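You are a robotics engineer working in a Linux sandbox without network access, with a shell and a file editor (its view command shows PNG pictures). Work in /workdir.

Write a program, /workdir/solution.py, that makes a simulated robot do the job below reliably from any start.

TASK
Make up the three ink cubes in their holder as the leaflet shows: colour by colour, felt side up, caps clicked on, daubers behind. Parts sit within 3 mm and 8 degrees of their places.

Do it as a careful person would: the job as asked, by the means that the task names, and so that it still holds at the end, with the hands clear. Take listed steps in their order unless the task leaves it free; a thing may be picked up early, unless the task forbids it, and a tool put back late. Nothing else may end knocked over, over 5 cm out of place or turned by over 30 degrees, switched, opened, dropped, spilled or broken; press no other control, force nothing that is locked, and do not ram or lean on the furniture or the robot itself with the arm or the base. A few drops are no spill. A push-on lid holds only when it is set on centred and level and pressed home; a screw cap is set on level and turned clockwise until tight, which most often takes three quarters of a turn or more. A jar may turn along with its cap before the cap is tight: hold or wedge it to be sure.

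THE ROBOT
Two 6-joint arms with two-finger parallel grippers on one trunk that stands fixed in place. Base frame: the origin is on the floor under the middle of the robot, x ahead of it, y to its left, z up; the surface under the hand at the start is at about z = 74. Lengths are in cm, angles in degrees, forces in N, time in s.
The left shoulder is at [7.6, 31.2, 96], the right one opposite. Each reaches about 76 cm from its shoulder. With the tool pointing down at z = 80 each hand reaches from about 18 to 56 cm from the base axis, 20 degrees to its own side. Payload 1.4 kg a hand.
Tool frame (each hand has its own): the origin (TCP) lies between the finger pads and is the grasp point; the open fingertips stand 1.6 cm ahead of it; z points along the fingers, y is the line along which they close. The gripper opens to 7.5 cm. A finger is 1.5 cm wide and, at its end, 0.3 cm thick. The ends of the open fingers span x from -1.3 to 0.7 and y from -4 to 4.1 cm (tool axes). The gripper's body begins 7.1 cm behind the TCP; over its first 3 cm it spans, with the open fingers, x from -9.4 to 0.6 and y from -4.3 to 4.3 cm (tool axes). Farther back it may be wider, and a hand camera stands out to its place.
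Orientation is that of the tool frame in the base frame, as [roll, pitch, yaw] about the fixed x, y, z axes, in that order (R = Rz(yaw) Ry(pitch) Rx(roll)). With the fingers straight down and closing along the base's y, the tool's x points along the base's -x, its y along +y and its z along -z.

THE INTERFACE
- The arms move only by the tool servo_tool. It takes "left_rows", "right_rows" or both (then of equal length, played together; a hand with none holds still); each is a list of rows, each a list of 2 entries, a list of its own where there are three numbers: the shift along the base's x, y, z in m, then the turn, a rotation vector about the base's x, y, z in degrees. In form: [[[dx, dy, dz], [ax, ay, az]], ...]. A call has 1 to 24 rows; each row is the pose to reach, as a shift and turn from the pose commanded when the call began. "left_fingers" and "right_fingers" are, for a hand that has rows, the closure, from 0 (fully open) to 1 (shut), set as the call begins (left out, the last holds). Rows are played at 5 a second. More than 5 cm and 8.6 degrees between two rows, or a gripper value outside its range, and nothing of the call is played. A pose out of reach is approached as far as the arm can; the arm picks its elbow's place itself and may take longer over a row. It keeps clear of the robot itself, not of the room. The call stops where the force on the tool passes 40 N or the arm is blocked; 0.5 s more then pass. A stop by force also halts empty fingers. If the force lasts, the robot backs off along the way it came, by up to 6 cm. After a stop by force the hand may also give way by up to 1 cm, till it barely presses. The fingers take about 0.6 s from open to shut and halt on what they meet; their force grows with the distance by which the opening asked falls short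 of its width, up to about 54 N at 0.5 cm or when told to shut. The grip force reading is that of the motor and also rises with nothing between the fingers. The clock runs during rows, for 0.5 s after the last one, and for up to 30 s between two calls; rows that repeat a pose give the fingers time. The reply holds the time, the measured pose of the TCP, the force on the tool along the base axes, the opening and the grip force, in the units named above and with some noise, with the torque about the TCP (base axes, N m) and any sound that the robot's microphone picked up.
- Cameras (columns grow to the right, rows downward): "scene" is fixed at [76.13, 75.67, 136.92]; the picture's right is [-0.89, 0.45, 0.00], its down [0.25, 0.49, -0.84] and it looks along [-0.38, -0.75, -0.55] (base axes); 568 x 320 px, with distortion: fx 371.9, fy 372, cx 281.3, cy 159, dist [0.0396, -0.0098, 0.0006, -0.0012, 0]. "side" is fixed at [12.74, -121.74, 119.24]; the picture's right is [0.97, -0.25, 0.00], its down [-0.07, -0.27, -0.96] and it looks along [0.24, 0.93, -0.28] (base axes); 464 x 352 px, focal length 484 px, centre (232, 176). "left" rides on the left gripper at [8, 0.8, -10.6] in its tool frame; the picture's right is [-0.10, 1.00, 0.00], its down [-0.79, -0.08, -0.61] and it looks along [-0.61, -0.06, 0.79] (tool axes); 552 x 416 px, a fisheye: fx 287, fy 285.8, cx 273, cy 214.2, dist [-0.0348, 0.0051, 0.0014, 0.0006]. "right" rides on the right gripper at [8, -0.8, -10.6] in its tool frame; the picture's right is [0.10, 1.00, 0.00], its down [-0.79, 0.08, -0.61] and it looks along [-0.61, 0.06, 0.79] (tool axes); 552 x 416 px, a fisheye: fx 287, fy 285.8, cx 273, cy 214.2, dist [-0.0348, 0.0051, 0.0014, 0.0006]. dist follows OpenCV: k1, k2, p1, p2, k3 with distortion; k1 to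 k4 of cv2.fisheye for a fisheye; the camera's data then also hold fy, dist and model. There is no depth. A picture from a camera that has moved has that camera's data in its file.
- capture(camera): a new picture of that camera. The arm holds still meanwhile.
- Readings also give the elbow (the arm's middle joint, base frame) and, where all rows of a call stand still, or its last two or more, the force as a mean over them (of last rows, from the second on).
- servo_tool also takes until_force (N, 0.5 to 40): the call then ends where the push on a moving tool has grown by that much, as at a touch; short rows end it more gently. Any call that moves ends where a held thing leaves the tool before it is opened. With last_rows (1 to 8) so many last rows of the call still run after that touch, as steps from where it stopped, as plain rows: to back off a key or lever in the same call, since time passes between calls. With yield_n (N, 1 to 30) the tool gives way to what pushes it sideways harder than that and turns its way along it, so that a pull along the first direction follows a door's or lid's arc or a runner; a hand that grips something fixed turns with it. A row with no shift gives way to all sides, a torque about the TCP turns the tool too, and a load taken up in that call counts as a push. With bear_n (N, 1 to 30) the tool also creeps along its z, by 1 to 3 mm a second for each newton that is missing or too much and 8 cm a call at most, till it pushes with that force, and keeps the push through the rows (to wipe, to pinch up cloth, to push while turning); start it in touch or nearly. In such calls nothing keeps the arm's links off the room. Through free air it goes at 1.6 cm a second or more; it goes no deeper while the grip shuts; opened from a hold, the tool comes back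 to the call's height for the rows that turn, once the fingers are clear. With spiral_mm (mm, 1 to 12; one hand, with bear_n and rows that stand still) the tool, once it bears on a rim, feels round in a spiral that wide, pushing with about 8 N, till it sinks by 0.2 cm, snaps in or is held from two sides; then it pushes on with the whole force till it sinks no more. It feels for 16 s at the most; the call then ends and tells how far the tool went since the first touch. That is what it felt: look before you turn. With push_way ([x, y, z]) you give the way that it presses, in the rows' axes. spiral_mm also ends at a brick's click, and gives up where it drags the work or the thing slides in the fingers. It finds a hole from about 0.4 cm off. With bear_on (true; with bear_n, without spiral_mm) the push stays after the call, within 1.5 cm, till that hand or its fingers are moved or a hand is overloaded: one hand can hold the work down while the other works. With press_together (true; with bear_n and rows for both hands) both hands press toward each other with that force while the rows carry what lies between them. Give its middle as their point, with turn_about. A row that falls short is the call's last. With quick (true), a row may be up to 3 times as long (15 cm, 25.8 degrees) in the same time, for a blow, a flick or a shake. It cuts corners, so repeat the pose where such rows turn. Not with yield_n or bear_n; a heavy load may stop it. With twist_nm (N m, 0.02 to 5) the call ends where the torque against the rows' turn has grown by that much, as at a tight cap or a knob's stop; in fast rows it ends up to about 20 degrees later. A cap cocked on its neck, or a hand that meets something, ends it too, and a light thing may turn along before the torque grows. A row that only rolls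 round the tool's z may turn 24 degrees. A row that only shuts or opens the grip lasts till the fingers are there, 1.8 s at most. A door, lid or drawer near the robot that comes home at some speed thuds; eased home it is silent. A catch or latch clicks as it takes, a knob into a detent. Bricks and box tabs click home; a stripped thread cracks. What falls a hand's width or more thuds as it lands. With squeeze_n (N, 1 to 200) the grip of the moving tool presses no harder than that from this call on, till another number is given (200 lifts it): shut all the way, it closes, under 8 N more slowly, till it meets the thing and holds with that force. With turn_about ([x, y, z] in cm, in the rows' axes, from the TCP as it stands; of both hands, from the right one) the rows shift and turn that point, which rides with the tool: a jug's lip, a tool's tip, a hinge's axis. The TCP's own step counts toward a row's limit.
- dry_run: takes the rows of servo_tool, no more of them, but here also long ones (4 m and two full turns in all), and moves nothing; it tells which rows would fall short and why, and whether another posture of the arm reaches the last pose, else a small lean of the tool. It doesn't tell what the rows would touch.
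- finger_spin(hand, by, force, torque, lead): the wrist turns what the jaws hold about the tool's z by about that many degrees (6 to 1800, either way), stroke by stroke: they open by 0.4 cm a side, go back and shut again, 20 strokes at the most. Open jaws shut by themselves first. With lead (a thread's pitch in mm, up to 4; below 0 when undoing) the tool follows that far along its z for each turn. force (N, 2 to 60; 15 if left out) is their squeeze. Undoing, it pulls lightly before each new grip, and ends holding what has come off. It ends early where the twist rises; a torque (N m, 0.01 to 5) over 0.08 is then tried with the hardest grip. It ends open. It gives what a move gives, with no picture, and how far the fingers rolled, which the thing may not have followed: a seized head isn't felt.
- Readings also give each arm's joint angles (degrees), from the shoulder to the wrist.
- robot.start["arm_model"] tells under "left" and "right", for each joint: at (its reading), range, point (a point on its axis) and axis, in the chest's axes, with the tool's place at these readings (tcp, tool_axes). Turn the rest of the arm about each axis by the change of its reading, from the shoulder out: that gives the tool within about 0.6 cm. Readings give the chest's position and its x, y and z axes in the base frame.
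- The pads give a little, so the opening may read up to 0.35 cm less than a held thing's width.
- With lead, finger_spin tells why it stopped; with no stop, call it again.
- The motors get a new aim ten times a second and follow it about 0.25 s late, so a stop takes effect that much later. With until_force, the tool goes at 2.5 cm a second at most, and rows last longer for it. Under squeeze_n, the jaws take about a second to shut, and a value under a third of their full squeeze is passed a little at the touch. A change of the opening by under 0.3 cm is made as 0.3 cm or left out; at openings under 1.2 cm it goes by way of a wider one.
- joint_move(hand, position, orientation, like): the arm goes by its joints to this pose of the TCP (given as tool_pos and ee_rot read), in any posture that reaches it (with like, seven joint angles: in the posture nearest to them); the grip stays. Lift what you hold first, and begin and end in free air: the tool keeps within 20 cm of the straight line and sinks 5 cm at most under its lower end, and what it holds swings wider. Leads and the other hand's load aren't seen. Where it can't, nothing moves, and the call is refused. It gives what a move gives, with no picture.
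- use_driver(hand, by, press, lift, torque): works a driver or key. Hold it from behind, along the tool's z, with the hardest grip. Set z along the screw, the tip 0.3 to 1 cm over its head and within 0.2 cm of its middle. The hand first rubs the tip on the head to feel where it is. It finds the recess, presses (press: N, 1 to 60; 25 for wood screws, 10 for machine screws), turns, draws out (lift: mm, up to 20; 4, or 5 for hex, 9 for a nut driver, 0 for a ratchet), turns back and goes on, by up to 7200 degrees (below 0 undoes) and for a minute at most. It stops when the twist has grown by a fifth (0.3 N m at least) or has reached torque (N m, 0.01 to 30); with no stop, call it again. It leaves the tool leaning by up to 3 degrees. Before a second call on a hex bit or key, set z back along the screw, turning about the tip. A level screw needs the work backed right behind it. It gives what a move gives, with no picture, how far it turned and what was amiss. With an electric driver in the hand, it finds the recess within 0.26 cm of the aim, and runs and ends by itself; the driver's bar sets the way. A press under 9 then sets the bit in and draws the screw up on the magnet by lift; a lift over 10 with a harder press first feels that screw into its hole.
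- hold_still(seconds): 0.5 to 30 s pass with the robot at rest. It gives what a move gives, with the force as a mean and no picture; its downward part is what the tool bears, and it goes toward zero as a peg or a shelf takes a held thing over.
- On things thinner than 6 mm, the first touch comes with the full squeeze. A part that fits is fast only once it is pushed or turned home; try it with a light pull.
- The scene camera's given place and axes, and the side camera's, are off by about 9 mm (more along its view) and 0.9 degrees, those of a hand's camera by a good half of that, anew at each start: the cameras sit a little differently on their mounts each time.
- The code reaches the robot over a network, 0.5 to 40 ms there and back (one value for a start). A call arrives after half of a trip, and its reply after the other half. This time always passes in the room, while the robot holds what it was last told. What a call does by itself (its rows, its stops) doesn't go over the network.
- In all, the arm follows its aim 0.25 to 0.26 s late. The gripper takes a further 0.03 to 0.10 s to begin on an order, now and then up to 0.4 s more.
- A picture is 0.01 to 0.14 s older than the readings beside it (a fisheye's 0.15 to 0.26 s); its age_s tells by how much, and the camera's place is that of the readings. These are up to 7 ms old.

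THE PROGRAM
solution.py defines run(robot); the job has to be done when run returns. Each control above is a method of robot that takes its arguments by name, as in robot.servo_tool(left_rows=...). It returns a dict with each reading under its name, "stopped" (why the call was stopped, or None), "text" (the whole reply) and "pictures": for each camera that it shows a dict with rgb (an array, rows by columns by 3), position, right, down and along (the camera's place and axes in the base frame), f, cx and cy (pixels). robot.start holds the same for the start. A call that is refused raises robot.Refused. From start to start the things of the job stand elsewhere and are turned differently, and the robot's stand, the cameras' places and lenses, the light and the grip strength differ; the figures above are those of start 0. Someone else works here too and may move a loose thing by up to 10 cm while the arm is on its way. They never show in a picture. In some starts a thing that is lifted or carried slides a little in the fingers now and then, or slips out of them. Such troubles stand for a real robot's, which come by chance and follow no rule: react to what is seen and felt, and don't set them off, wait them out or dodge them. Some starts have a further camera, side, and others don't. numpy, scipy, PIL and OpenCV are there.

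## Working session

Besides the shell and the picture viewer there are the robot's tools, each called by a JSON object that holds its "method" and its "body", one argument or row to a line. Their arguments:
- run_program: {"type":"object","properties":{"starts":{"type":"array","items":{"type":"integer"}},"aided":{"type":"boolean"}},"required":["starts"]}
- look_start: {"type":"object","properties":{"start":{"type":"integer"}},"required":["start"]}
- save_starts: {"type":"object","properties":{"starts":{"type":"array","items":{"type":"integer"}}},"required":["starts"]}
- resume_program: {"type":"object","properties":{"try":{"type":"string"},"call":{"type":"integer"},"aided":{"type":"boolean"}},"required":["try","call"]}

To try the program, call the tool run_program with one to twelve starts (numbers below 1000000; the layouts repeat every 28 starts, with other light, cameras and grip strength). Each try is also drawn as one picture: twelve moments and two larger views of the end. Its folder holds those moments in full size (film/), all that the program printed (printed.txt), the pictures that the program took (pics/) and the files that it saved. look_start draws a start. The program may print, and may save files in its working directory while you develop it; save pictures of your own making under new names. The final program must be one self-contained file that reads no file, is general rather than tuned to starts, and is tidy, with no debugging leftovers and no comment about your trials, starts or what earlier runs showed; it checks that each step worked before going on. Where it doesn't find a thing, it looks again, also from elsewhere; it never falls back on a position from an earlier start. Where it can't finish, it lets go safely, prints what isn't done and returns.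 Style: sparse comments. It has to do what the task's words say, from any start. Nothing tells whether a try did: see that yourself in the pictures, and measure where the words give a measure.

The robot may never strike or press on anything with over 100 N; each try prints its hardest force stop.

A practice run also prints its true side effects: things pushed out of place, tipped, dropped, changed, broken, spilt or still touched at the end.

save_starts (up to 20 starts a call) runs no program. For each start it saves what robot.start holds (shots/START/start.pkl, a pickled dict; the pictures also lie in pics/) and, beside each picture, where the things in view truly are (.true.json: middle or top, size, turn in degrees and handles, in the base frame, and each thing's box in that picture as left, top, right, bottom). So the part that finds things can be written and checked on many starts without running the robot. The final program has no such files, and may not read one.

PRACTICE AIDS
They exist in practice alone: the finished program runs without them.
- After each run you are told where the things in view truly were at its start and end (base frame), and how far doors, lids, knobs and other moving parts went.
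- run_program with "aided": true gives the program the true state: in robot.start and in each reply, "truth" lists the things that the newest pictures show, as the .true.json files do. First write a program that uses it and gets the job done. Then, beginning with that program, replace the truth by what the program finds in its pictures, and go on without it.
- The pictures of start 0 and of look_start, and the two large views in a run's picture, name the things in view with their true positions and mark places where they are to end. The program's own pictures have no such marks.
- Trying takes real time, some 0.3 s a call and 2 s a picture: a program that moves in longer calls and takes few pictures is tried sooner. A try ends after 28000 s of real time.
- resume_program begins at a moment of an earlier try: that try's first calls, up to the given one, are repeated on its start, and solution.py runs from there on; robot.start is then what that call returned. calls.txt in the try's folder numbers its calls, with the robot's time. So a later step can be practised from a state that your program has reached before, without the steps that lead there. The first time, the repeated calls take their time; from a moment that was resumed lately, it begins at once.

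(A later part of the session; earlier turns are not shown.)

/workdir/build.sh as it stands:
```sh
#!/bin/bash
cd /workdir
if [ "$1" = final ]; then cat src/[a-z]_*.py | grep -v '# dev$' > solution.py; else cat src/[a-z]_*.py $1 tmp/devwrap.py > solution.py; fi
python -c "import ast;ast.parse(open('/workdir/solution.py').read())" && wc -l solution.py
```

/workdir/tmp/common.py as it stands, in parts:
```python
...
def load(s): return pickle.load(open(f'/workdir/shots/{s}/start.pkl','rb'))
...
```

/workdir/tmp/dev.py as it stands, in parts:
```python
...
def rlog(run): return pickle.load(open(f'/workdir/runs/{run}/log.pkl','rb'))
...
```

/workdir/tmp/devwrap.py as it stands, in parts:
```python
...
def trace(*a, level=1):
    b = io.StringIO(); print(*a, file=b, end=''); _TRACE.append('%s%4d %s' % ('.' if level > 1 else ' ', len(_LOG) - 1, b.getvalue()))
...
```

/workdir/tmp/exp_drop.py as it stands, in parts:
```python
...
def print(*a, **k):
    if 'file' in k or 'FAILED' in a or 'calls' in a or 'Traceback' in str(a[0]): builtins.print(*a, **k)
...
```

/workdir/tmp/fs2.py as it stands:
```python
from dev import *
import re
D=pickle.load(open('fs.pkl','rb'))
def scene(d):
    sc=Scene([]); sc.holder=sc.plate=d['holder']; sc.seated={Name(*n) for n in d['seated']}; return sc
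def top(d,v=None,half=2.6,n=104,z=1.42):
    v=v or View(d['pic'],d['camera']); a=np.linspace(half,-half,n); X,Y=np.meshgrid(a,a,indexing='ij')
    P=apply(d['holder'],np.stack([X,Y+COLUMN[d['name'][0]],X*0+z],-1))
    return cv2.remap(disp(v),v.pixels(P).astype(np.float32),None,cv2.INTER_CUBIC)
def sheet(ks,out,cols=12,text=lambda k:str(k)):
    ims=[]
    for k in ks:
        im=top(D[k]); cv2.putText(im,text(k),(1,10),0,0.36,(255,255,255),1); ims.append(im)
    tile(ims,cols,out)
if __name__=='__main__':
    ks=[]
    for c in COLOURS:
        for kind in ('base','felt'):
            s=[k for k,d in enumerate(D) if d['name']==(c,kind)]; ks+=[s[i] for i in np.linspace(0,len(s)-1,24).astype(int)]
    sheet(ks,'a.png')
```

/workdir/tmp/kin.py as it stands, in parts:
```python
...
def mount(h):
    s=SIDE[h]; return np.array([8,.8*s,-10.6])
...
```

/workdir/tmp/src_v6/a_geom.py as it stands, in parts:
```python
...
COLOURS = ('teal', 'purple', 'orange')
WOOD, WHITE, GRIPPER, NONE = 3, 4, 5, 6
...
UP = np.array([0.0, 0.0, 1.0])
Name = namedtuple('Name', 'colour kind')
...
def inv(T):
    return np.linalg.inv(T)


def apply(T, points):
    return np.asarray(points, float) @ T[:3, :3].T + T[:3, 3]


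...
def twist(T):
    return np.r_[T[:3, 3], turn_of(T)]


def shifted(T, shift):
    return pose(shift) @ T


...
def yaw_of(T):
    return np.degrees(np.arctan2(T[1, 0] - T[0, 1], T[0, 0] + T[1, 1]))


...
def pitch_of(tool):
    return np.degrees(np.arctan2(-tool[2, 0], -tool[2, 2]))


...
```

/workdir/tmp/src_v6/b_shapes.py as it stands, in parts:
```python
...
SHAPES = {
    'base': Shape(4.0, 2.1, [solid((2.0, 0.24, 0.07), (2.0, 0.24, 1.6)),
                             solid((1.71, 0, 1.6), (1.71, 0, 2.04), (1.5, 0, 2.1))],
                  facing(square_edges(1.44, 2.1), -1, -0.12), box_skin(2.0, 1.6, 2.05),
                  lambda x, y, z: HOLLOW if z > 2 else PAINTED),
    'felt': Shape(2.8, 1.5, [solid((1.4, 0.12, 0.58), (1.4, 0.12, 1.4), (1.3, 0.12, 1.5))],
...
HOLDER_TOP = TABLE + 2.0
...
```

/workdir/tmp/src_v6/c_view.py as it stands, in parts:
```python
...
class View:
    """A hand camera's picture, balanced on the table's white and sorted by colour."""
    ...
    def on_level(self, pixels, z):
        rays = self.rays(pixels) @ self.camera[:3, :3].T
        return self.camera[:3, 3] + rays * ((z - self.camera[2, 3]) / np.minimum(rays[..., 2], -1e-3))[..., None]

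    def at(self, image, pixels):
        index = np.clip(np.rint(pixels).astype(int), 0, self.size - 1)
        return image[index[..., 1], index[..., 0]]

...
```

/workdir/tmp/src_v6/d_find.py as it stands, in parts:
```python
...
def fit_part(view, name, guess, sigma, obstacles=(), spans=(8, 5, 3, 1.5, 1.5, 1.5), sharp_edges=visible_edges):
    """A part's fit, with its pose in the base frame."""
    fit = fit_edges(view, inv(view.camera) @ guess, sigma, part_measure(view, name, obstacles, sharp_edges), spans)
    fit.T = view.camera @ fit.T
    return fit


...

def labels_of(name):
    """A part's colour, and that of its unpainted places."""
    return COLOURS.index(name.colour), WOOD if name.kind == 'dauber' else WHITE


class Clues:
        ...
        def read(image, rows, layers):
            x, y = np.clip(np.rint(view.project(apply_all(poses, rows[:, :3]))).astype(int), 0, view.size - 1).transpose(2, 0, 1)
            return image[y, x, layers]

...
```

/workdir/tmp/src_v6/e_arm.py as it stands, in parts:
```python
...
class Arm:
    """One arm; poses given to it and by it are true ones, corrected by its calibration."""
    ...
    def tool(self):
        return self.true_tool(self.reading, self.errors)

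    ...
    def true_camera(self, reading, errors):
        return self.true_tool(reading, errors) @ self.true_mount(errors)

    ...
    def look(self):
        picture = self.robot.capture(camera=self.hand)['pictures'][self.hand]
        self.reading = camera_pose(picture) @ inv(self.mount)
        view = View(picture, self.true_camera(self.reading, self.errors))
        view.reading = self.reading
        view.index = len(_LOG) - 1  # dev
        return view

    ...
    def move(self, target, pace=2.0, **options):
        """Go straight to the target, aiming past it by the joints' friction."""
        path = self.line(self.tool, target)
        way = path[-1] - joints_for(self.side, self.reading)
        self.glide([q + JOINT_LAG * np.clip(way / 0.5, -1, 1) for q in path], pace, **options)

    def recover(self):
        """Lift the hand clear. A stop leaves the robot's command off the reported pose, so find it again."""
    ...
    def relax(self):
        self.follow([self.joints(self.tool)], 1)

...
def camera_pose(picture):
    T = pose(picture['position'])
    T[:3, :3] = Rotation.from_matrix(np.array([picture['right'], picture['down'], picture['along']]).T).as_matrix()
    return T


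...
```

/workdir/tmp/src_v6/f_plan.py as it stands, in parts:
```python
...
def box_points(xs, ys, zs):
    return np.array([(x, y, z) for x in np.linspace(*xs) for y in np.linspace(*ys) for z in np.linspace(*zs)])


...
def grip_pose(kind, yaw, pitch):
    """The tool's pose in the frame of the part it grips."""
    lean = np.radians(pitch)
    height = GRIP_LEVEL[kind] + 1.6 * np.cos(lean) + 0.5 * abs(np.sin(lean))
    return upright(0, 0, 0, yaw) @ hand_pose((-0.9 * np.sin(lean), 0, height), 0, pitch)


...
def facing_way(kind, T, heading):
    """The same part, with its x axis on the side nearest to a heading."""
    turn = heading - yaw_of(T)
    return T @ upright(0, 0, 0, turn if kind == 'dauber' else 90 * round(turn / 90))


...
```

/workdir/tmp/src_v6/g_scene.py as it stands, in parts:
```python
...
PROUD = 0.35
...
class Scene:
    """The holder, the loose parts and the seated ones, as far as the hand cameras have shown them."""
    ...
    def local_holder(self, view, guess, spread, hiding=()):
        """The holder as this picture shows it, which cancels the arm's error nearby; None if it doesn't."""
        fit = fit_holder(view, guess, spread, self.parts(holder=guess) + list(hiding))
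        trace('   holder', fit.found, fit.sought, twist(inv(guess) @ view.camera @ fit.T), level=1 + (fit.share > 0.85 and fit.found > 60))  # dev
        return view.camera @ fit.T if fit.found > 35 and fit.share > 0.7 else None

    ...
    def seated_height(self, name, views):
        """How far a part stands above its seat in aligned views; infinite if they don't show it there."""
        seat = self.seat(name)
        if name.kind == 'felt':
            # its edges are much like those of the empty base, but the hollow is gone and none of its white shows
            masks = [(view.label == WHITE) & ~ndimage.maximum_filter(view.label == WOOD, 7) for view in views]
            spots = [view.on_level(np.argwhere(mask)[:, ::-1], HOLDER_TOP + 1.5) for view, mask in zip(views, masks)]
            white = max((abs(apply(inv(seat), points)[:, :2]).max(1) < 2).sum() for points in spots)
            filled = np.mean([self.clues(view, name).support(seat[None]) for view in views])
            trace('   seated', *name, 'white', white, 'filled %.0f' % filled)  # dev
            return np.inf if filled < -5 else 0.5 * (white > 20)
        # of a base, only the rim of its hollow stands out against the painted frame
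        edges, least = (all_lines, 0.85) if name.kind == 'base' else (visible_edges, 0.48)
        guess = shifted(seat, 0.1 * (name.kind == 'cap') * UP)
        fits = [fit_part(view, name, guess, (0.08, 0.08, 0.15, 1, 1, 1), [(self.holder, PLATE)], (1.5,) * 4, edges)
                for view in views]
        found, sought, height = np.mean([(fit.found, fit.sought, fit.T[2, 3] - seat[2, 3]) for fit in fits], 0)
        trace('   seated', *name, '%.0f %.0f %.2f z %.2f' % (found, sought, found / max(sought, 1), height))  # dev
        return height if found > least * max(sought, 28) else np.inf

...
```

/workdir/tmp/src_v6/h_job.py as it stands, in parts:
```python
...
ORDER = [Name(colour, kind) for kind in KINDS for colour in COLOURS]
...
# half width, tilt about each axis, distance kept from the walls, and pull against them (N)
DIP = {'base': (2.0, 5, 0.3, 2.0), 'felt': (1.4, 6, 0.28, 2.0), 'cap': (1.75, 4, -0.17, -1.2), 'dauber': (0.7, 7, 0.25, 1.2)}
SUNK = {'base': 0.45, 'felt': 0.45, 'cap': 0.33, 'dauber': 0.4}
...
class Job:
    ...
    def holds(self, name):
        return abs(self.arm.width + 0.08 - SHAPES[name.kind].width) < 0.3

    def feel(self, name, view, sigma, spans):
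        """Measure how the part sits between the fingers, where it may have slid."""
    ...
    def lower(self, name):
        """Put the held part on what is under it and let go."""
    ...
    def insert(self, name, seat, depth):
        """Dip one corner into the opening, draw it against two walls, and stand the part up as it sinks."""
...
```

```bash
cd /workdir/tmp; python - <<'EOF'
from dev import *
S=pickle.load(open('state.pkl','rb')); errs,H,_,_,_=S[max(S)]
class R: start=rlog('040_start83')[0][2]
arm=Arm(R,'right'); arm.errors=errs[1]; name=Name('orange','felt')
f='../runs/039_start83/pics/320_right'; p=json.load(open(f+'.json')); p['rgb']=cv2.imread(f+'.png')[:,:,::-1].copy()
arm.reading=camera_pose(p)@inv(arm.mount); v=View(p,arm.true_camera(arm.reading,arm.errors))
fit=fit_part(v,name,arm.tool@inv(grip_pose('felt',0,10)),(0.2,0.15,0.12,0.5,0.7,0.8),spans=(8,5,3,1.5,1.5,1.5)); held=inv(arm.tool)@fit.T
open('exp_83.py','w').write(f'''

def run(robot):
    arm = Arm.__new__(Arm); arm.robot, arm.hand, arm.side = robot, 'right', -1
    arm.mount, arm.errors, arm.foot = np.array({arm.mount.tolist()}), np.array({errs[1].tolist()}), np.array([6.0, -30, 0])
    arm.parked = arm.snapped = False; arm.halted = True; arm.width = 2.7
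    arm.command = arm.reading = camera_pose(robot.start['pictures']['right']) @ inv(arm.mount)
    job = Job.__new__(Job); job.arm = arm; job.arms = [arm]; job.scene = scene = Scene([arm]); job.held = np.array({held.tolist()})
    scene.holder = scene.plate = holder = np.array({H.tolist()})
    scene.seated = set(ORDER[:5]); name = ORDER[5]; depth = 0.7
    arm.recover()
    for inset in (0.28, 0.45, 0.62) * 5:
        seat = facing_way('felt', scene.seat(name, holder), 0)
        arm.move(shifted(seat, (depth + 2.2) * UP) @ inv(job.held))
        view = arm.look()
        job.feel(name, view, (0.05, 0.05, 0.05, 0.3, 0.3, 0.3), (1.5,) * 3)
        holder = scene.local_holder(view, holder, 0.6, [(arm.tool @ job.held, SHAPES['felt'].box)])
        seat = facing_way('felt', scene.seat(name, holder), 0)
        DIP['felt'] = (1.4, 6, inset, 2.0)
        job.insert(name, seat, depth)
        found = scene.local_holder(arm.look(), holder, 0.3, [(arm.tool @ job.held, SHAPES['felt'].box)])
        print(inset, twist(inv(facing_way('felt', scene.seat(name, found), 0)) @ arm.tool @ job.held), [l.split('corner')[1] for l in _TRACE if ' push ' in l][-3:-1])
        arm.relax()
''')
EOF
cd ..; ./build.sh tmp/exp_83.py; sed -n '322,326p' runs/039_start83/calls.txt
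```

```text
1893 solution.py
322 588.2 s servo_tool
323 588.2 s capture
324 590.2 s servo_tool
325 592.0 s servo_tool
326 594.1 s servo_tool
```

{"method": "resume_program", "body": {
  "try": "039_start83",
  "call": 324
}}

```text
start 83: the program ran to its end; ended at 590 s after 0 calls; force stops 0; side effects: none; picture: runs/041_start83/film.png
truly, at the start (base frame, cm): orange cube base middle [74.4, -37.1, 75.0], turned 43.0 degrees; orange felt insert middle [36.0, -35.2, 74.7], turned -89.0 degrees; orange ink dauber middle [55.5, 12.4, 76.4], turned 32.0 degrees; purple cube base middle [57.5, -10.0, 75.0], turned 2.0 degrees; purple felt insert middle [56.2, 29.3, 74.7], turned 121.0 degrees; purple ink dauber middle [52.2, -35.3, 76.4], turned -80.0 degrees; teal cube base middle [30.9, 12.7, 75.0], turned -48.0 degrees; teal felt insert middle [37.8, -43.5, 74.7], turned -80.0 degrees; teal ink dauber middle [63.8, -18.7, 76.4], turned -5.0 degrees; orange cube cap middle [51.3, 19.9, 74.8], turned -94.0 degrees; purple cube cap middle [51.1, -27.8, 74.8], turned 177.0 degrees; teal cube cap middle [62.2, 12.9, 74.8], turned 144.0 degrees
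truly, at the end (base frame, cm): orange cube base middle [46.8, -2.5, 76.3], turned 0.0 degrees; orange felt insert middle [29.9, -0.2, 74.7], turned -38.0 degrees; orange ink dauber middle [55.5, 12.4, 76.4], turned 32.0 degrees; purple cube base middle [46.7, -10.0, 76.4], turned 0.0 degrees; purple felt insert middle [46.8, -10.0, 77.4], turned 90.0 degrees; purple ink dauber middle [52.2, -35.3, 76.4], turned -80.0 degrees; teal cube base middle [46.8, -17.6, 76.4], turned -90.0 degrees; teal felt insert middle [46.7, -17.6, 77.4], turned -90.0 degrees; teal ink dauber middle [63.8, -18.7, 76.4], turned -5.0 degrees; orange cube cap middle [51.3, 19.9, 74.8], turned -94.0 degrees; purple cube cap middle [51.1, -27.8, 74.8], turned 177.0 degrees; teal cube cap middle [62.2, 12.9, 74.8], turned 144.0 degrees
Traceback (most recent call last):
  File "solution.py", line 1889, in run
    try: _run(rec)
         ~~~~^^^^^
  File "solution.py", line 1849, in run
    arm.command = arm.reading = camera_pose(robot.start['pictures']['right']) @ inv(arm.mount)
                                            ~~~~~~~~~~~~~~~~~~~~~~~^^^^^^^^^
KeyError: 'right'

calls 1 pics 0 cpu 0
```

```bash
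cd /workdir; python - <<'EOF'
import glob,os
c=[int(l.split()[0]) for l in open('runs/039_start83/calls.txt') if 'capture' in l]
p=[os.path.basename(f)[:-5] for f in sorted(glob.glob('runs/039_start83/pics/*.json')) if not os.path.basename(f).startswith('000')]
print(len(c),len(p),[(a,b) for a,b in zip(c,p) if 305<int(b[:3])<380])
EOF
```

```text
142 142 [(268, '310_right'), (270, '312_right'), (277, '320_right'), (282, '325_right'), (287, '330_right'), (290, '334_right'), (295, '339_right'), (298, '342_right'), (303, '347_right'), (309, '354_right'), (321, '366_right'), (323, '368_right'), (327, '372_right'), (331, '377_right')]
```

{"method": "resume_program", "body": {
  "try": "039_start83",
  "call": 282
}}

```text
start 83: the program ran to its end; ended at 645 s after 84 calls; force stops 0; side effects: cube orange felt is still touched; picture: runs/042_start83/film.png
truly, at the start (base frame, cm): orange cube base middle [74.4, -37.1, 75.0], turned 43.0 degrees; orange felt insert middle [36.0, -35.2, 74.7], turned -89.0 degrees; orange ink dauber middle [55.5, 12.4, 76.4], turned 32.0 degrees; purple cube base middle [57.5, -10.0, 75.0], turned 2.0 degrees; purple felt insert middle [56.2, 29.3, 74.7], turned 121.0 degrees; purple ink dauber middle [52.2, -35.3, 76.4], turned -80.0 degrees; teal cube base middle [30.9, 12.7, 75.0], turned -48.0 degrees; teal felt insert middle [37.8, -43.5, 74.7], turned -80.0 degrees; teal ink dauber middle [63.8, -18.7, 76.4], turned -5.0 degrees; orange cube cap middle [51.3, 19.9, 74.8], turned -94.0 degrees; purple cube cap middle [51.1, -27.8, 74.8], turned 177.0 degrees; teal cube cap middle [62.2, 12.9, 74.8], turned 144.0 degrees
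truly, at the end (base frame, cm): orange cube base middle [46.7, -2.6, 76.4], turned 0.0 degrees; orange felt insert middle [46.9, -2.5, 80.3], turned -90.0 degrees; orange ink dauber middle [55.5, 12.4, 76.4], turned 32.0 degrees; purple cube base middle [46.7, -10.0, 76.4], turned 0.0 degrees; purple felt insert middle [46.8, -10.0, 77.4], turned 90.0 degrees; purple ink dauber middle [52.2, -35.3, 76.4], turned -80.0 degrees; teal cube base middle [46.8, -17.6, 76.4], turned -90.0 degrees; teal felt insert middle [46.7, -17.6, 77.4], turned -90.0 degrees; teal ink dauber middle [63.8, -18.7, 76.4], turned -5.0 degrees; orange cube cap middle [51.3, 19.9, 74.8], turned -94.0 degrees; purple cube cap middle [51.1, -27.8, 74.8], turned 177.0 degrees; teal cube cap middle [62.2, 12.9, 74.8], turned 144.0 degrees; ink cube leaflet middle [80.3, -3.3, 87.3], turned -89.0 degrees
0.28 [-0.16 -0.06  0.12 -0.10  0.10  0.03] [' [ 0.03  0.18 -0.16]', ' [-0.35 -0.39 -0.51]']
0.45 [-0.16 -0.07  0.12  0.01  0.13  0.08] [' [ 0.20  0.38 -0.16]', ' [-0.38 -0.32 -0.34]']
0.62 [-0.15 -0.03  0.12 -0.18  0.46  0.09] [' [ 0.46  0.60 -0.14]', ' [-0.34 -0.31 -0.42]']
0.28 [-0.16 -0.03  0.11 -0.05  0.10  0.08] [' [ 0.02  0.22 -0.20]', ' [-0.27 -0.30 -0.52]']
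0.45 [-0.16 -0.04  0.12 -0.11  0.20  0.11] [' [ 0.38  0.49 -0.13]', ' [-0.31 -0.29 -0.50]']
0.62 [-0.16 -0.05  0.12 -0.07  0.30 -0.02] [' [ 0.43  0.63 -0.13]', ' [-0.36 -0.32 -0.39]']
0.28 [-0.16 -0.05  0.12 -0.14  0.29  0.05] [' [ 0.17  0.26 -0.14]', ' [-0.37 -0.29 -0.47]']
Traceback (most recent call last):
  File "solution.py", line 1889, in run
    try: _run(rec)
         ~~~~^^^^^
  File "solution.py", line 1858, in run
    job.feel(name, view, (0.05, 0.05, 0.05, 0.3, 0.3, 0.3), (1.5,) * 3)
    ~~~~~~~~^^^^^^^^^^^^^^^^^^^^^^^^^^^^^^^^^^^^^^^^^^^^^^^^^^^^^^^^^^^
  File "solution.py", line 1528, in feel
    raise Trouble('it sits oddly in the fingers')
<run_path>.Trouble: it sits oddly in the fingers

calls 85 pics 15 cpu 1
```

```bash
cd /workdir; python - <<'EOF'
import re
p='src/g_scene.py'; s=open(p).read()
old=s[s.index("            # its edges are much like those of the empty base"):s.index("        # of a base, only the rim")]
new='''            # its edges are much like those of the empty base, but its top is evenly lit and none of its white shows
            masks = [(view.label == WHITE) & ~ndimage.maximum_filter(view.label == WOOD, 7) for view in views]
            spots = [view.on_level(np.argwhere(mask)[:, ::-1], HOLDER_TOP + 1.5) for view, mask in zip(views, masks)]
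            white = max((abs(apply(inv(seat), points)[:, :2]).max(1) < 2).sum() for points in spots)
            painted, uneven = np.mean([felt_top(view, name, seat) for view in views], 0)
            trace('   seated', *name, 'white', white, 'painted %.2f uneven %.2f' % (painted, uneven))  # dev
            return 0.5 * (white > 20) if painted > 0.8 and uneven < 0.17 else np.inf
'''
open(p,'w').write(s.replace(old,new))
p='src/d_find.py'; s=open(p).read()
s=s.replace('''def labels_of(name):''','''def felt_top(view, name, T):
    """How much of a felt's top at a pose has its colour, and how far the shade there departs from an even slope."""
    points = box_points((-1.1, 1.1, 15), (-1.1, 1.1, 15), (SHAPES['felt'].height, SHAPES['felt'].height, 1))
    pixels = view.pixels(apply(T, points))
    shade = np.log(view.at(cv2.GaussianBlur(view.light.max(2), (0, 0), 1.5), pixels) + 0.01)
    slope = points @ np.linalg.lstsq(points, shade, rcond=None)[0]
    return np.mean(view.at(view.label, pixels) == COLOURS.index(name.colour)), np.std(shade - slope)


def labels_of(name):''')
open(p,'w').write(s)
EOF
cat > tmp/fs6.py <<'EOF'
from fs2 import *
felt=np.array([d['name'][1]=='felt' for d in D]); felt[[7,8,9,10,88,89,90,127,128,129]]=False
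R=[]
for d in D:
    sc=scene(d); n=Name(d['name'][0],'felt'); v=View(d['pic'],d['camera']); R.append((*felt_top(v,n,sc.seat(n)),sc.seated_height(n,[v])))
R=np.array(R); np.set_printoptions(precision=3)
print('felt',felt.sum(),'rejected',[(k,R[k]) for k in np.where(felt&(R[:,2]>PROUD))[0]],np.percentile(R[felt,0],[0,1,5]),np.percentile(R[felt,1],[50,99,100]))
print('empty',(~felt).sum(),'accepted',np.where(~felt&(R[:,2]<np.inf))[0],np.percentile(R[~felt&(R[:,0]>.8),1],[0,1,5]))
EOF
(cd tmp; python fs6.py)
cat > tmp/exp_inset.py <<'EOF'


_insert = Job.insert


def insert_exp(self, name, seat, depth):
    arm, scene, shape = self.arm, self.scene, SHAPES[name.kind]
    if name.kind == 'cap':
        return _insert(self, name, seat, depth)
    holder, heading = seat @ inv(facing_way(name.kind, scene.seat(name), yaw_of(seat))) @ scene.holder, yaw_of(seat)
    res, usual = [], DIP[name.kind]
    for v, extra in zip('ABC' * 2, (0, 0.17, 0.34) * 2):
        DIP[name.kind] = (*usual[:2], usual[2] + extra * (0.6 if name.kind == 'dauber' else 1), usual[3])
        try:
            _insert(self, name, seat, depth)
        finally:
            DIP[name.kind] = usual
        found = scene.local_holder(arm.look(), holder, 0.3, [(arm.tool @ self.held, shape.box)])
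        off = twist(inv(facing_way(name.kind, scene.seat(name, found), heading)) @ arm.tool @ self.held)
        trace('   VAR', v, *name, 'pitch %.0f' % pitch_of(arm.tool), off)
        res.append(v.lower() if off[2] > SUNK[name.kind] else v)
        arm.relax()
        arm.move(shifted(seat, (depth + 2.2) * UP) @ inv(self.held))
        view = arm.look()
        try:
            self.feel(name, view, (0.05, 0.05, 0.05, 0.3, 0.3, 0.3), (1.5,) * 3)
        except Trouble:
            if not self.holds(name): raise
        holder = scene.local_holder(view, holder, 0.6, [(arm.tool @ self.held, shape.box)])
        seat = facing_way(name.kind, scene.seat(name, holder), heading)
    print(*name, arm.hand, 'pitch %.0f' % pitch_of(arm.tool), ''.join(res))
    _insert(self, name, seat, depth)


Job.insert = insert_exp
EOF
./build.sh tmp/exp_inset.py
```

```text
felt 338 rejected [(np.int64(112), array([1.   , 0.084, 0.5  ])), (np.int64(113), array([1.   , 0.114, 0.5  ])), (np.int64(114), array([1.   , 0.142, 0.5  ]))] [1. 1. 1.] [0.066 0.109 0.142]
empty 354 accepted [] [0.198 0.23  0.252]
1914 solution.py
```

{"method": "run_program", "body": {
  "starts": [83,57,77,49,86]
}}

```text
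start 83: the program ran to its end; ended at 2560 s after 1619 calls; force stops 0; side effects: none; picture: runs/043_start83/film.png
truly, at the start (base frame, cm): orange cube base middle [74.4, -37.1, 75.0], turned 43.0 degrees; orange felt insert middle [36.0, -35.2, 74.7], turned -89.0 degrees; orange ink dauber middle [55.5, 12.4, 76.4], turned 32.0 degrees; purple cube base middle [57.5, -10.0, 75.0], turned 2.0 degrees; purple felt insert middle [56.2, 29.3, 74.7], turned 121.0 degrees; purple ink dauber middle [52.2, -35.3, 76.4], turned -80.0 degrees; teal cube base middle [30.9, 12.7, 75.0], turned -48.0 degrees; teal felt insert middle [37.8, -43.5, 74.7], turned -80.0 degrees; teal ink dauber middle [63.8, -18.7, 76.4], turned -5.0 degrees; orange cube cap middle [51.3, 19.9, 74.8], turned -94.0 degrees; purple cube cap middle [51.1, -27.8, 74.8], turned 177.0 degrees; teal cube cap middle [62.2, 12.9, 74.8], turned 144.0 degrees
truly, at the end (base frame, cm): orange cube base middle [46.8, -2.5, 76.3], turned 0.0 degrees; orange felt insert middle [46.8, -2.6, 77.4], turned -90.0 degrees; orange ink dauber middle [52.6, -2.5, 77.7], turned 31.0 degrees; purple cube base middle [46.7, -10.0, 76.3], turned 0.0 degrees; purple felt insert middle [46.7, -10.0, 77.4], turned 90.0 degrees; purple ink dauber middle [52.5, -10.1, 77.7], turned -81.0 degrees; teal cube base middle [46.7, -17.5, 76.3], turned -90.0 degrees; teal felt insert middle [46.8, -17.5, 77.4], turned -90.0 degrees; teal ink dauber middle [52.5, -17.6, 77.7], turned -23.0 degrees; orange cube cap middle [46.8, -2.5, 77.7], turned -90.0 degrees; purple cube cap middle [46.7, -10.0, 77.7], turned 180.0 degrees; teal cube cap middle [46.7, -17.5, 77.7], turned 90.0 degrees
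teal base right pitch 11 ABCABC
purple base right pitch 25 ABCABC
orange base right pitch 10 ABCABC
teal felt right pitch -0 ABCABC
purple felt left pitch 30 ABCabc
purple felt left pitch 29 ABCaBC
purple felt left pitch 29 ABCAbc
orange felt right pitch 5 AbCabC
orange felt right pitch 5 aBCabC
orange felt right pitch 5 aBCaBC
orange felt: it does not go in
orange felt right pitch 9 ABCABC
orange felt: something is in the way
orange felt right pitch 19 ABCABC
teal dauber right pitch 13 ABCABC
purple dauber right pitch 9 ABCABC
orange dauber left pitch 24 ABCABC
calls 1620 pics 333 cpu 51

start 57: the program ran to its end; ended at 2186 s after 1330 calls; force stops 0; side effects: none; picture: runs/043_start57/film.png
truly, at the start (base frame, cm): orange cube base middle [41.8, -20.1, 75.0], turned -89.0 degrees; orange felt insert middle [35.5, -29.7, 74.7], turned -42.0 degrees; orange ink dauber middle [44.5, 11.5, 76.4], turned -102.0 degrees; purple cube base middle [41.1, -5.8, 75.0], turned -51.0 degrees; purple felt insert middle [77.8, 29.7, 74.7], turned 9.0 degrees; purple ink dauber middle [53.1, -32.8, 76.4], turned -166.0 degrees; teal cube base middle [41.3, 2.7, 75.0], turned -30.0 degrees; teal felt insert middle [61.9, -15.7, 74.7], turned -62.0 degrees; teal ink dauber middle [58.7, -26.6, 76.4], turned 17.0 degrees; orange cube cap middle [47.0, 24.3, 74.8], turned 18.0 degrees; purple cube cap middle [42.5, -13.1, 74.8], turned -101.0 degrees; teal cube cap middle [54.6, 24.7, 74.8], turned 88.0 degrees
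truly, at the end (base frame, cm): orange cube base middle [51.8, 2.5, 76.3], turned -90.0 degrees; orange felt insert middle [51.7, 2.5, 77.4], turned 0.0 degrees; orange ink dauber middle [57.6, 2.5, 77.7], turned 157.0 degrees; purple cube base middle [51.8, -5.0, 76.3], turned -90.0 degrees; purple felt insert middle [51.8, -5.1, 77.4], turned -90.0 degrees; purple ink dauber middle [57.6, -5.1, 77.7], turned -50.0 degrees; teal cube base middle [51.8, -12.5, 76.3], turned -90.0 degrees; teal felt insert middle [51.9, -12.5, 77.4], turned -90.0 degrees; teal ink dauber middle [57.6, -12.5, 77.7], turned 17.0 degrees; orange cube cap middle [51.8, 2.5, 77.7], turned 0.0 degrees; purple cube cap middle [51.8, -5.0, 77.7], turned -90.0 degrees; teal cube cap middle [51.8, -12.5, 77.7], turned 90.0 degrees
teal base: the grip has to be planned anew
teal base right pitch 15 ABCABC
purple base right pitch 26 ABCABC
orange base right pitch 30 ABCABC
teal felt right pitch 28 ABCABC
purple felt right pitch 25 ABCABC
orange felt right pitch 30 ABCABC
teal dauber right pitch 24 ABCABC
purple dauber right pitch 26 ABCABC
purple dauber: the holder is not seen well
purple dauber: it is not where it was
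purple dauber right pitch 28 ABCABC
orange dauber left pitch 16 ABCABC
orange dauber left pitch 19 ABCABC
calls 1331 pics 286 cpu 54

start 77: the program ran to its end; ended at 1963 s after 1181 calls; force stops 0; side effects: none; picture: runs/043_start77/film.png
truly, at the start (base frame, cm): orange cube base middle [76.4, -28.7, 75.0], turned 116.0 degrees; orange felt insert middle [24.1, -22.4, 74.7], turned 150.0 degrees; orange ink dauber middle [52.9, 10.4, 76.4], turned -101.0 degrees; purple cube base middle [39.2, 0.7, 75.0], turned 75.0 degrees; purple felt insert middle [39.5, 19.0, 74.7], turned 18.0 degrees; purple ink dauber middle [41.9, -36.1, 76.4], turned -128.0 degrees; teal cube base middle [61.4, 29.0, 75.0], turned -172.0 degrees; teal felt insert middle [59.4, 1.7, 74.7], turned -167.0 degrees; teal ink dauber middle [65.2, -17.0, 76.4], turned -116.0 degrees; orange cube cap middle [33.5, 16.9, 74.8], turned 61.0 degrees; purple cube cap middle [42.6, -25.0, 74.8], turned -100.0 degrees; teal cube cap middle [58.5, 11.0, 74.8], turned -30.0 degrees
truly, at the end (base frame, cm): orange cube base middle [46.8, 2.5, 76.3], turned 1.0 degrees; orange felt insert middle [46.8, 2.5, 77.4], turned -90.0 degrees; orange ink dauber middle [52.5, 2.5, 77.7], turned 48.0 degrees; purple cube base middle [46.8, -5.0, 76.3], turned 90.0 degrees; purple felt insert middle [46.8, -4.9, 77.4], turned 0.0 degrees; purple ink dauber middle [52.6, -5.1, 77.7], turned -115.0 degrees; teal cube base middle [46.8, -12.5, 76.3], turned 0.0 degrees; teal felt insert middle [46.8, -12.5, 77.4], turned 180.0 degrees; teal ink dauber middle [52.6, -12.6, 77.7], turned -134.0 degrees; orange cube cap middle [46.8, 2.5, 77.7], turned 90.0 degrees; purple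 cube cap middle [46.8, -5.0, 77.7], turned -90.0 degrees; teal cube cap middle [46.8, -12.5, 77.7], turned 180.0 degrees
teal base right pitch -0 ABCABC
purple base right pitch 8 ABCABC
orange base left pitch 7 ABCABC
teal felt right pitch 4 ABCABC
purple felt left pitch 25 ABCABC
orange felt left pitch 29 ABCABC
teal dauber right pitch 20 ABCABC
purple dauber right pitch 14 ABCABC
orange dauber left pitch 14 ABCABC
orange dauber left pitch 20 ABCABC
calls 1182 pics 261 cpu 50

start 49: the program ran to its end; ended at 2268 s after 1402 calls; force stops 0; side effects: none; picture: runs/043_start49/film.png
truly, at the start (base frame, cm): orange cube base middle [76.4, -28.7, 75.0], turned 116.0 degrees; orange felt insert middle [24.1, -22.4, 74.7], turned 150.0 degrees; orange ink dauber middle [52.9, 10.4, 76.4], turned -101.0 degrees; purple cube base middle [39.2, 0.7, 75.0], turned 75.0 degrees; purple felt insert middle [39.5, 19.0, 74.7], turned 18.0 degrees; purple ink dauber middle [41.9, -36.1, 76.4], turned -128.0 degrees; teal cube base middle [61.4, 29.0, 75.0], turned -172.0 degrees; teal felt insert middle [59.4, 1.7, 74.7], turned -167.0 degrees; teal ink dauber middle [65.2, -17.0, 76.4], turned -116.0 degrees; orange cube cap middle [33.5, 16.9, 74.8], turned 61.0 degrees; purple cube cap middle [42.6, -25.0, 74.8], turned -100.0 degrees; teal cube cap middle [58.5, 11.0, 74.8], turned -30.0 degrees
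truly, at the end (base frame, cm): orange cube base middle [46.8, 2.4, 76.3], turned 180.0 degrees; orange felt insert middle [46.8, 2.5, 77.4], turned -90.0 degrees; orange ink dauber middle [52.6, 2.5, 77.7], turned -81.0 degrees; purple cube base middle [46.8, -5.0, 76.3], turned 90.0 degrees; purple felt insert middle [46.8, -5.0, 77.4], turned 0.0 degrees; purple ink dauber middle [52.6, -5.1, 77.7], turned 132.0 degrees; teal cube base middle [46.8, -12.5, 76.3], turned 0.0 degrees; teal felt insert middle [46.9, -12.5, 77.4], turned 180.0 degrees; teal ink dauber middle [52.6, -12.6, 77.7], turned -134.0 degrees; orange cube cap middle [46.8, 2.4, 77.7], turned 90.0 degrees; purple cube cap middle [46.8, -5.0, 77.7], turned -90.0 degrees; teal cube cap middle [46.8, -12.5, 77.7], turned -90.0 degrees
teal base right pitch -0 ABCABC
purple base right pitch 6 ABCABC
orange base left pitch 17 ABCABC
teal felt right pitch 4 ABCABC
purple felt left pitch 25 ABCABC
orange felt left pitch 29 ABCABC
teal dauber right pitch 7 ABCABC
purple dauber right pitch 9 ABCABC
purple dauber: it sits oddly in the fingers
purple dauber right pitch 0 ABCABC
purple dauber right pitch 10 ABCABC
orange dauber left pitch 13 ABCABC
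calls 1403 pics 284 cpu 54

start 86: the program ran to its end; ended at 1703 s after 1031 calls; force stops 0; side effects: none; picture: runs/043_start86/film.png
truly, at the start (base frame, cm): orange cube base middle [25.6, -12.3, 75.0], turned 101.0 degrees; orange felt insert middle [47.4, -43.8, 74.7], turned -120.0 degrees; orange ink dauber middle [60.6, 10.1, 76.4], turned -79.0 degrees; purple cube base middle [54.4, 11.9, 75.0], turned 31.0 degrees; purple felt insert middle [60.5, -1.7, 74.7], turned 106.0 degrees; purple ink dauber middle [58.5, -25.6, 76.4], turned 132.0 degrees; teal cube base middle [29.7, -0.6, 75.0], turned 53.0 degrees; teal felt insert middle [49.0, -25.2, 74.7], turned -71.0 degrees; teal ink dauber middle [57.2, -8.9, 76.4], turned 8.0 degrees; orange cube cap middle [37.2, 8.0, 74.8], turned 117.0 degrees; purple cube cap middle [36.3, -19.3, 74.8], turned 90.0 degrees; teal cube cap middle [58.9, 20.5, 74.8], turned -69.0 degrees
truly, at the end (base frame, cm): orange cube base middle [46.8, 2.5, 76.3], turned 180.0 degrees; orange felt insert middle [46.8, 2.5, 77.4], turned -91.0 degrees; orange ink dauber middle [52.6, 2.5, 77.7], turned -63.0 degrees; purple cube base middle [46.8, -5.0, 76.3], turned 90.0 degrees; purple ink dauber middle [52.6, -5.1, 77.7], turned 134.0 degrees; teal cube base middle [46.8, -12.5, 76.3], turned 0.0 degrees; teal felt insert middle [46.8, -12.4, 77.4], turned -90.0 degrees; teal ink dauber middle [52.6, -12.5, 77.7], turned -8.0 degrees; orange cube cap middle [46.8, 2.5, 77.7], turned 180.0 degrees; purple cube cap middle [46.8, -5.0, 77.7], turned 90.0 degrees; teal cube cap middle [46.8, -12.5, 77.7], turned 180.0 degrees
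teal base right pitch 5 ABCABC
purple base left pitch 26 ABCABC
orange base: stopped in row 6 (left hand): the held thing left the tool; the commanded pose is now the measured one
teal felt right pitch 2 ABCABC
purple felt right pitch 9 ABCABC
orange felt right pitch 18 ABCABC
teal dauber right pitch 15 ABCABC
purple dauber right pitch 23 ABCABC
orange dauber left pitch 24 ABCABC
calls 1032 pics 218 cpu 40
```

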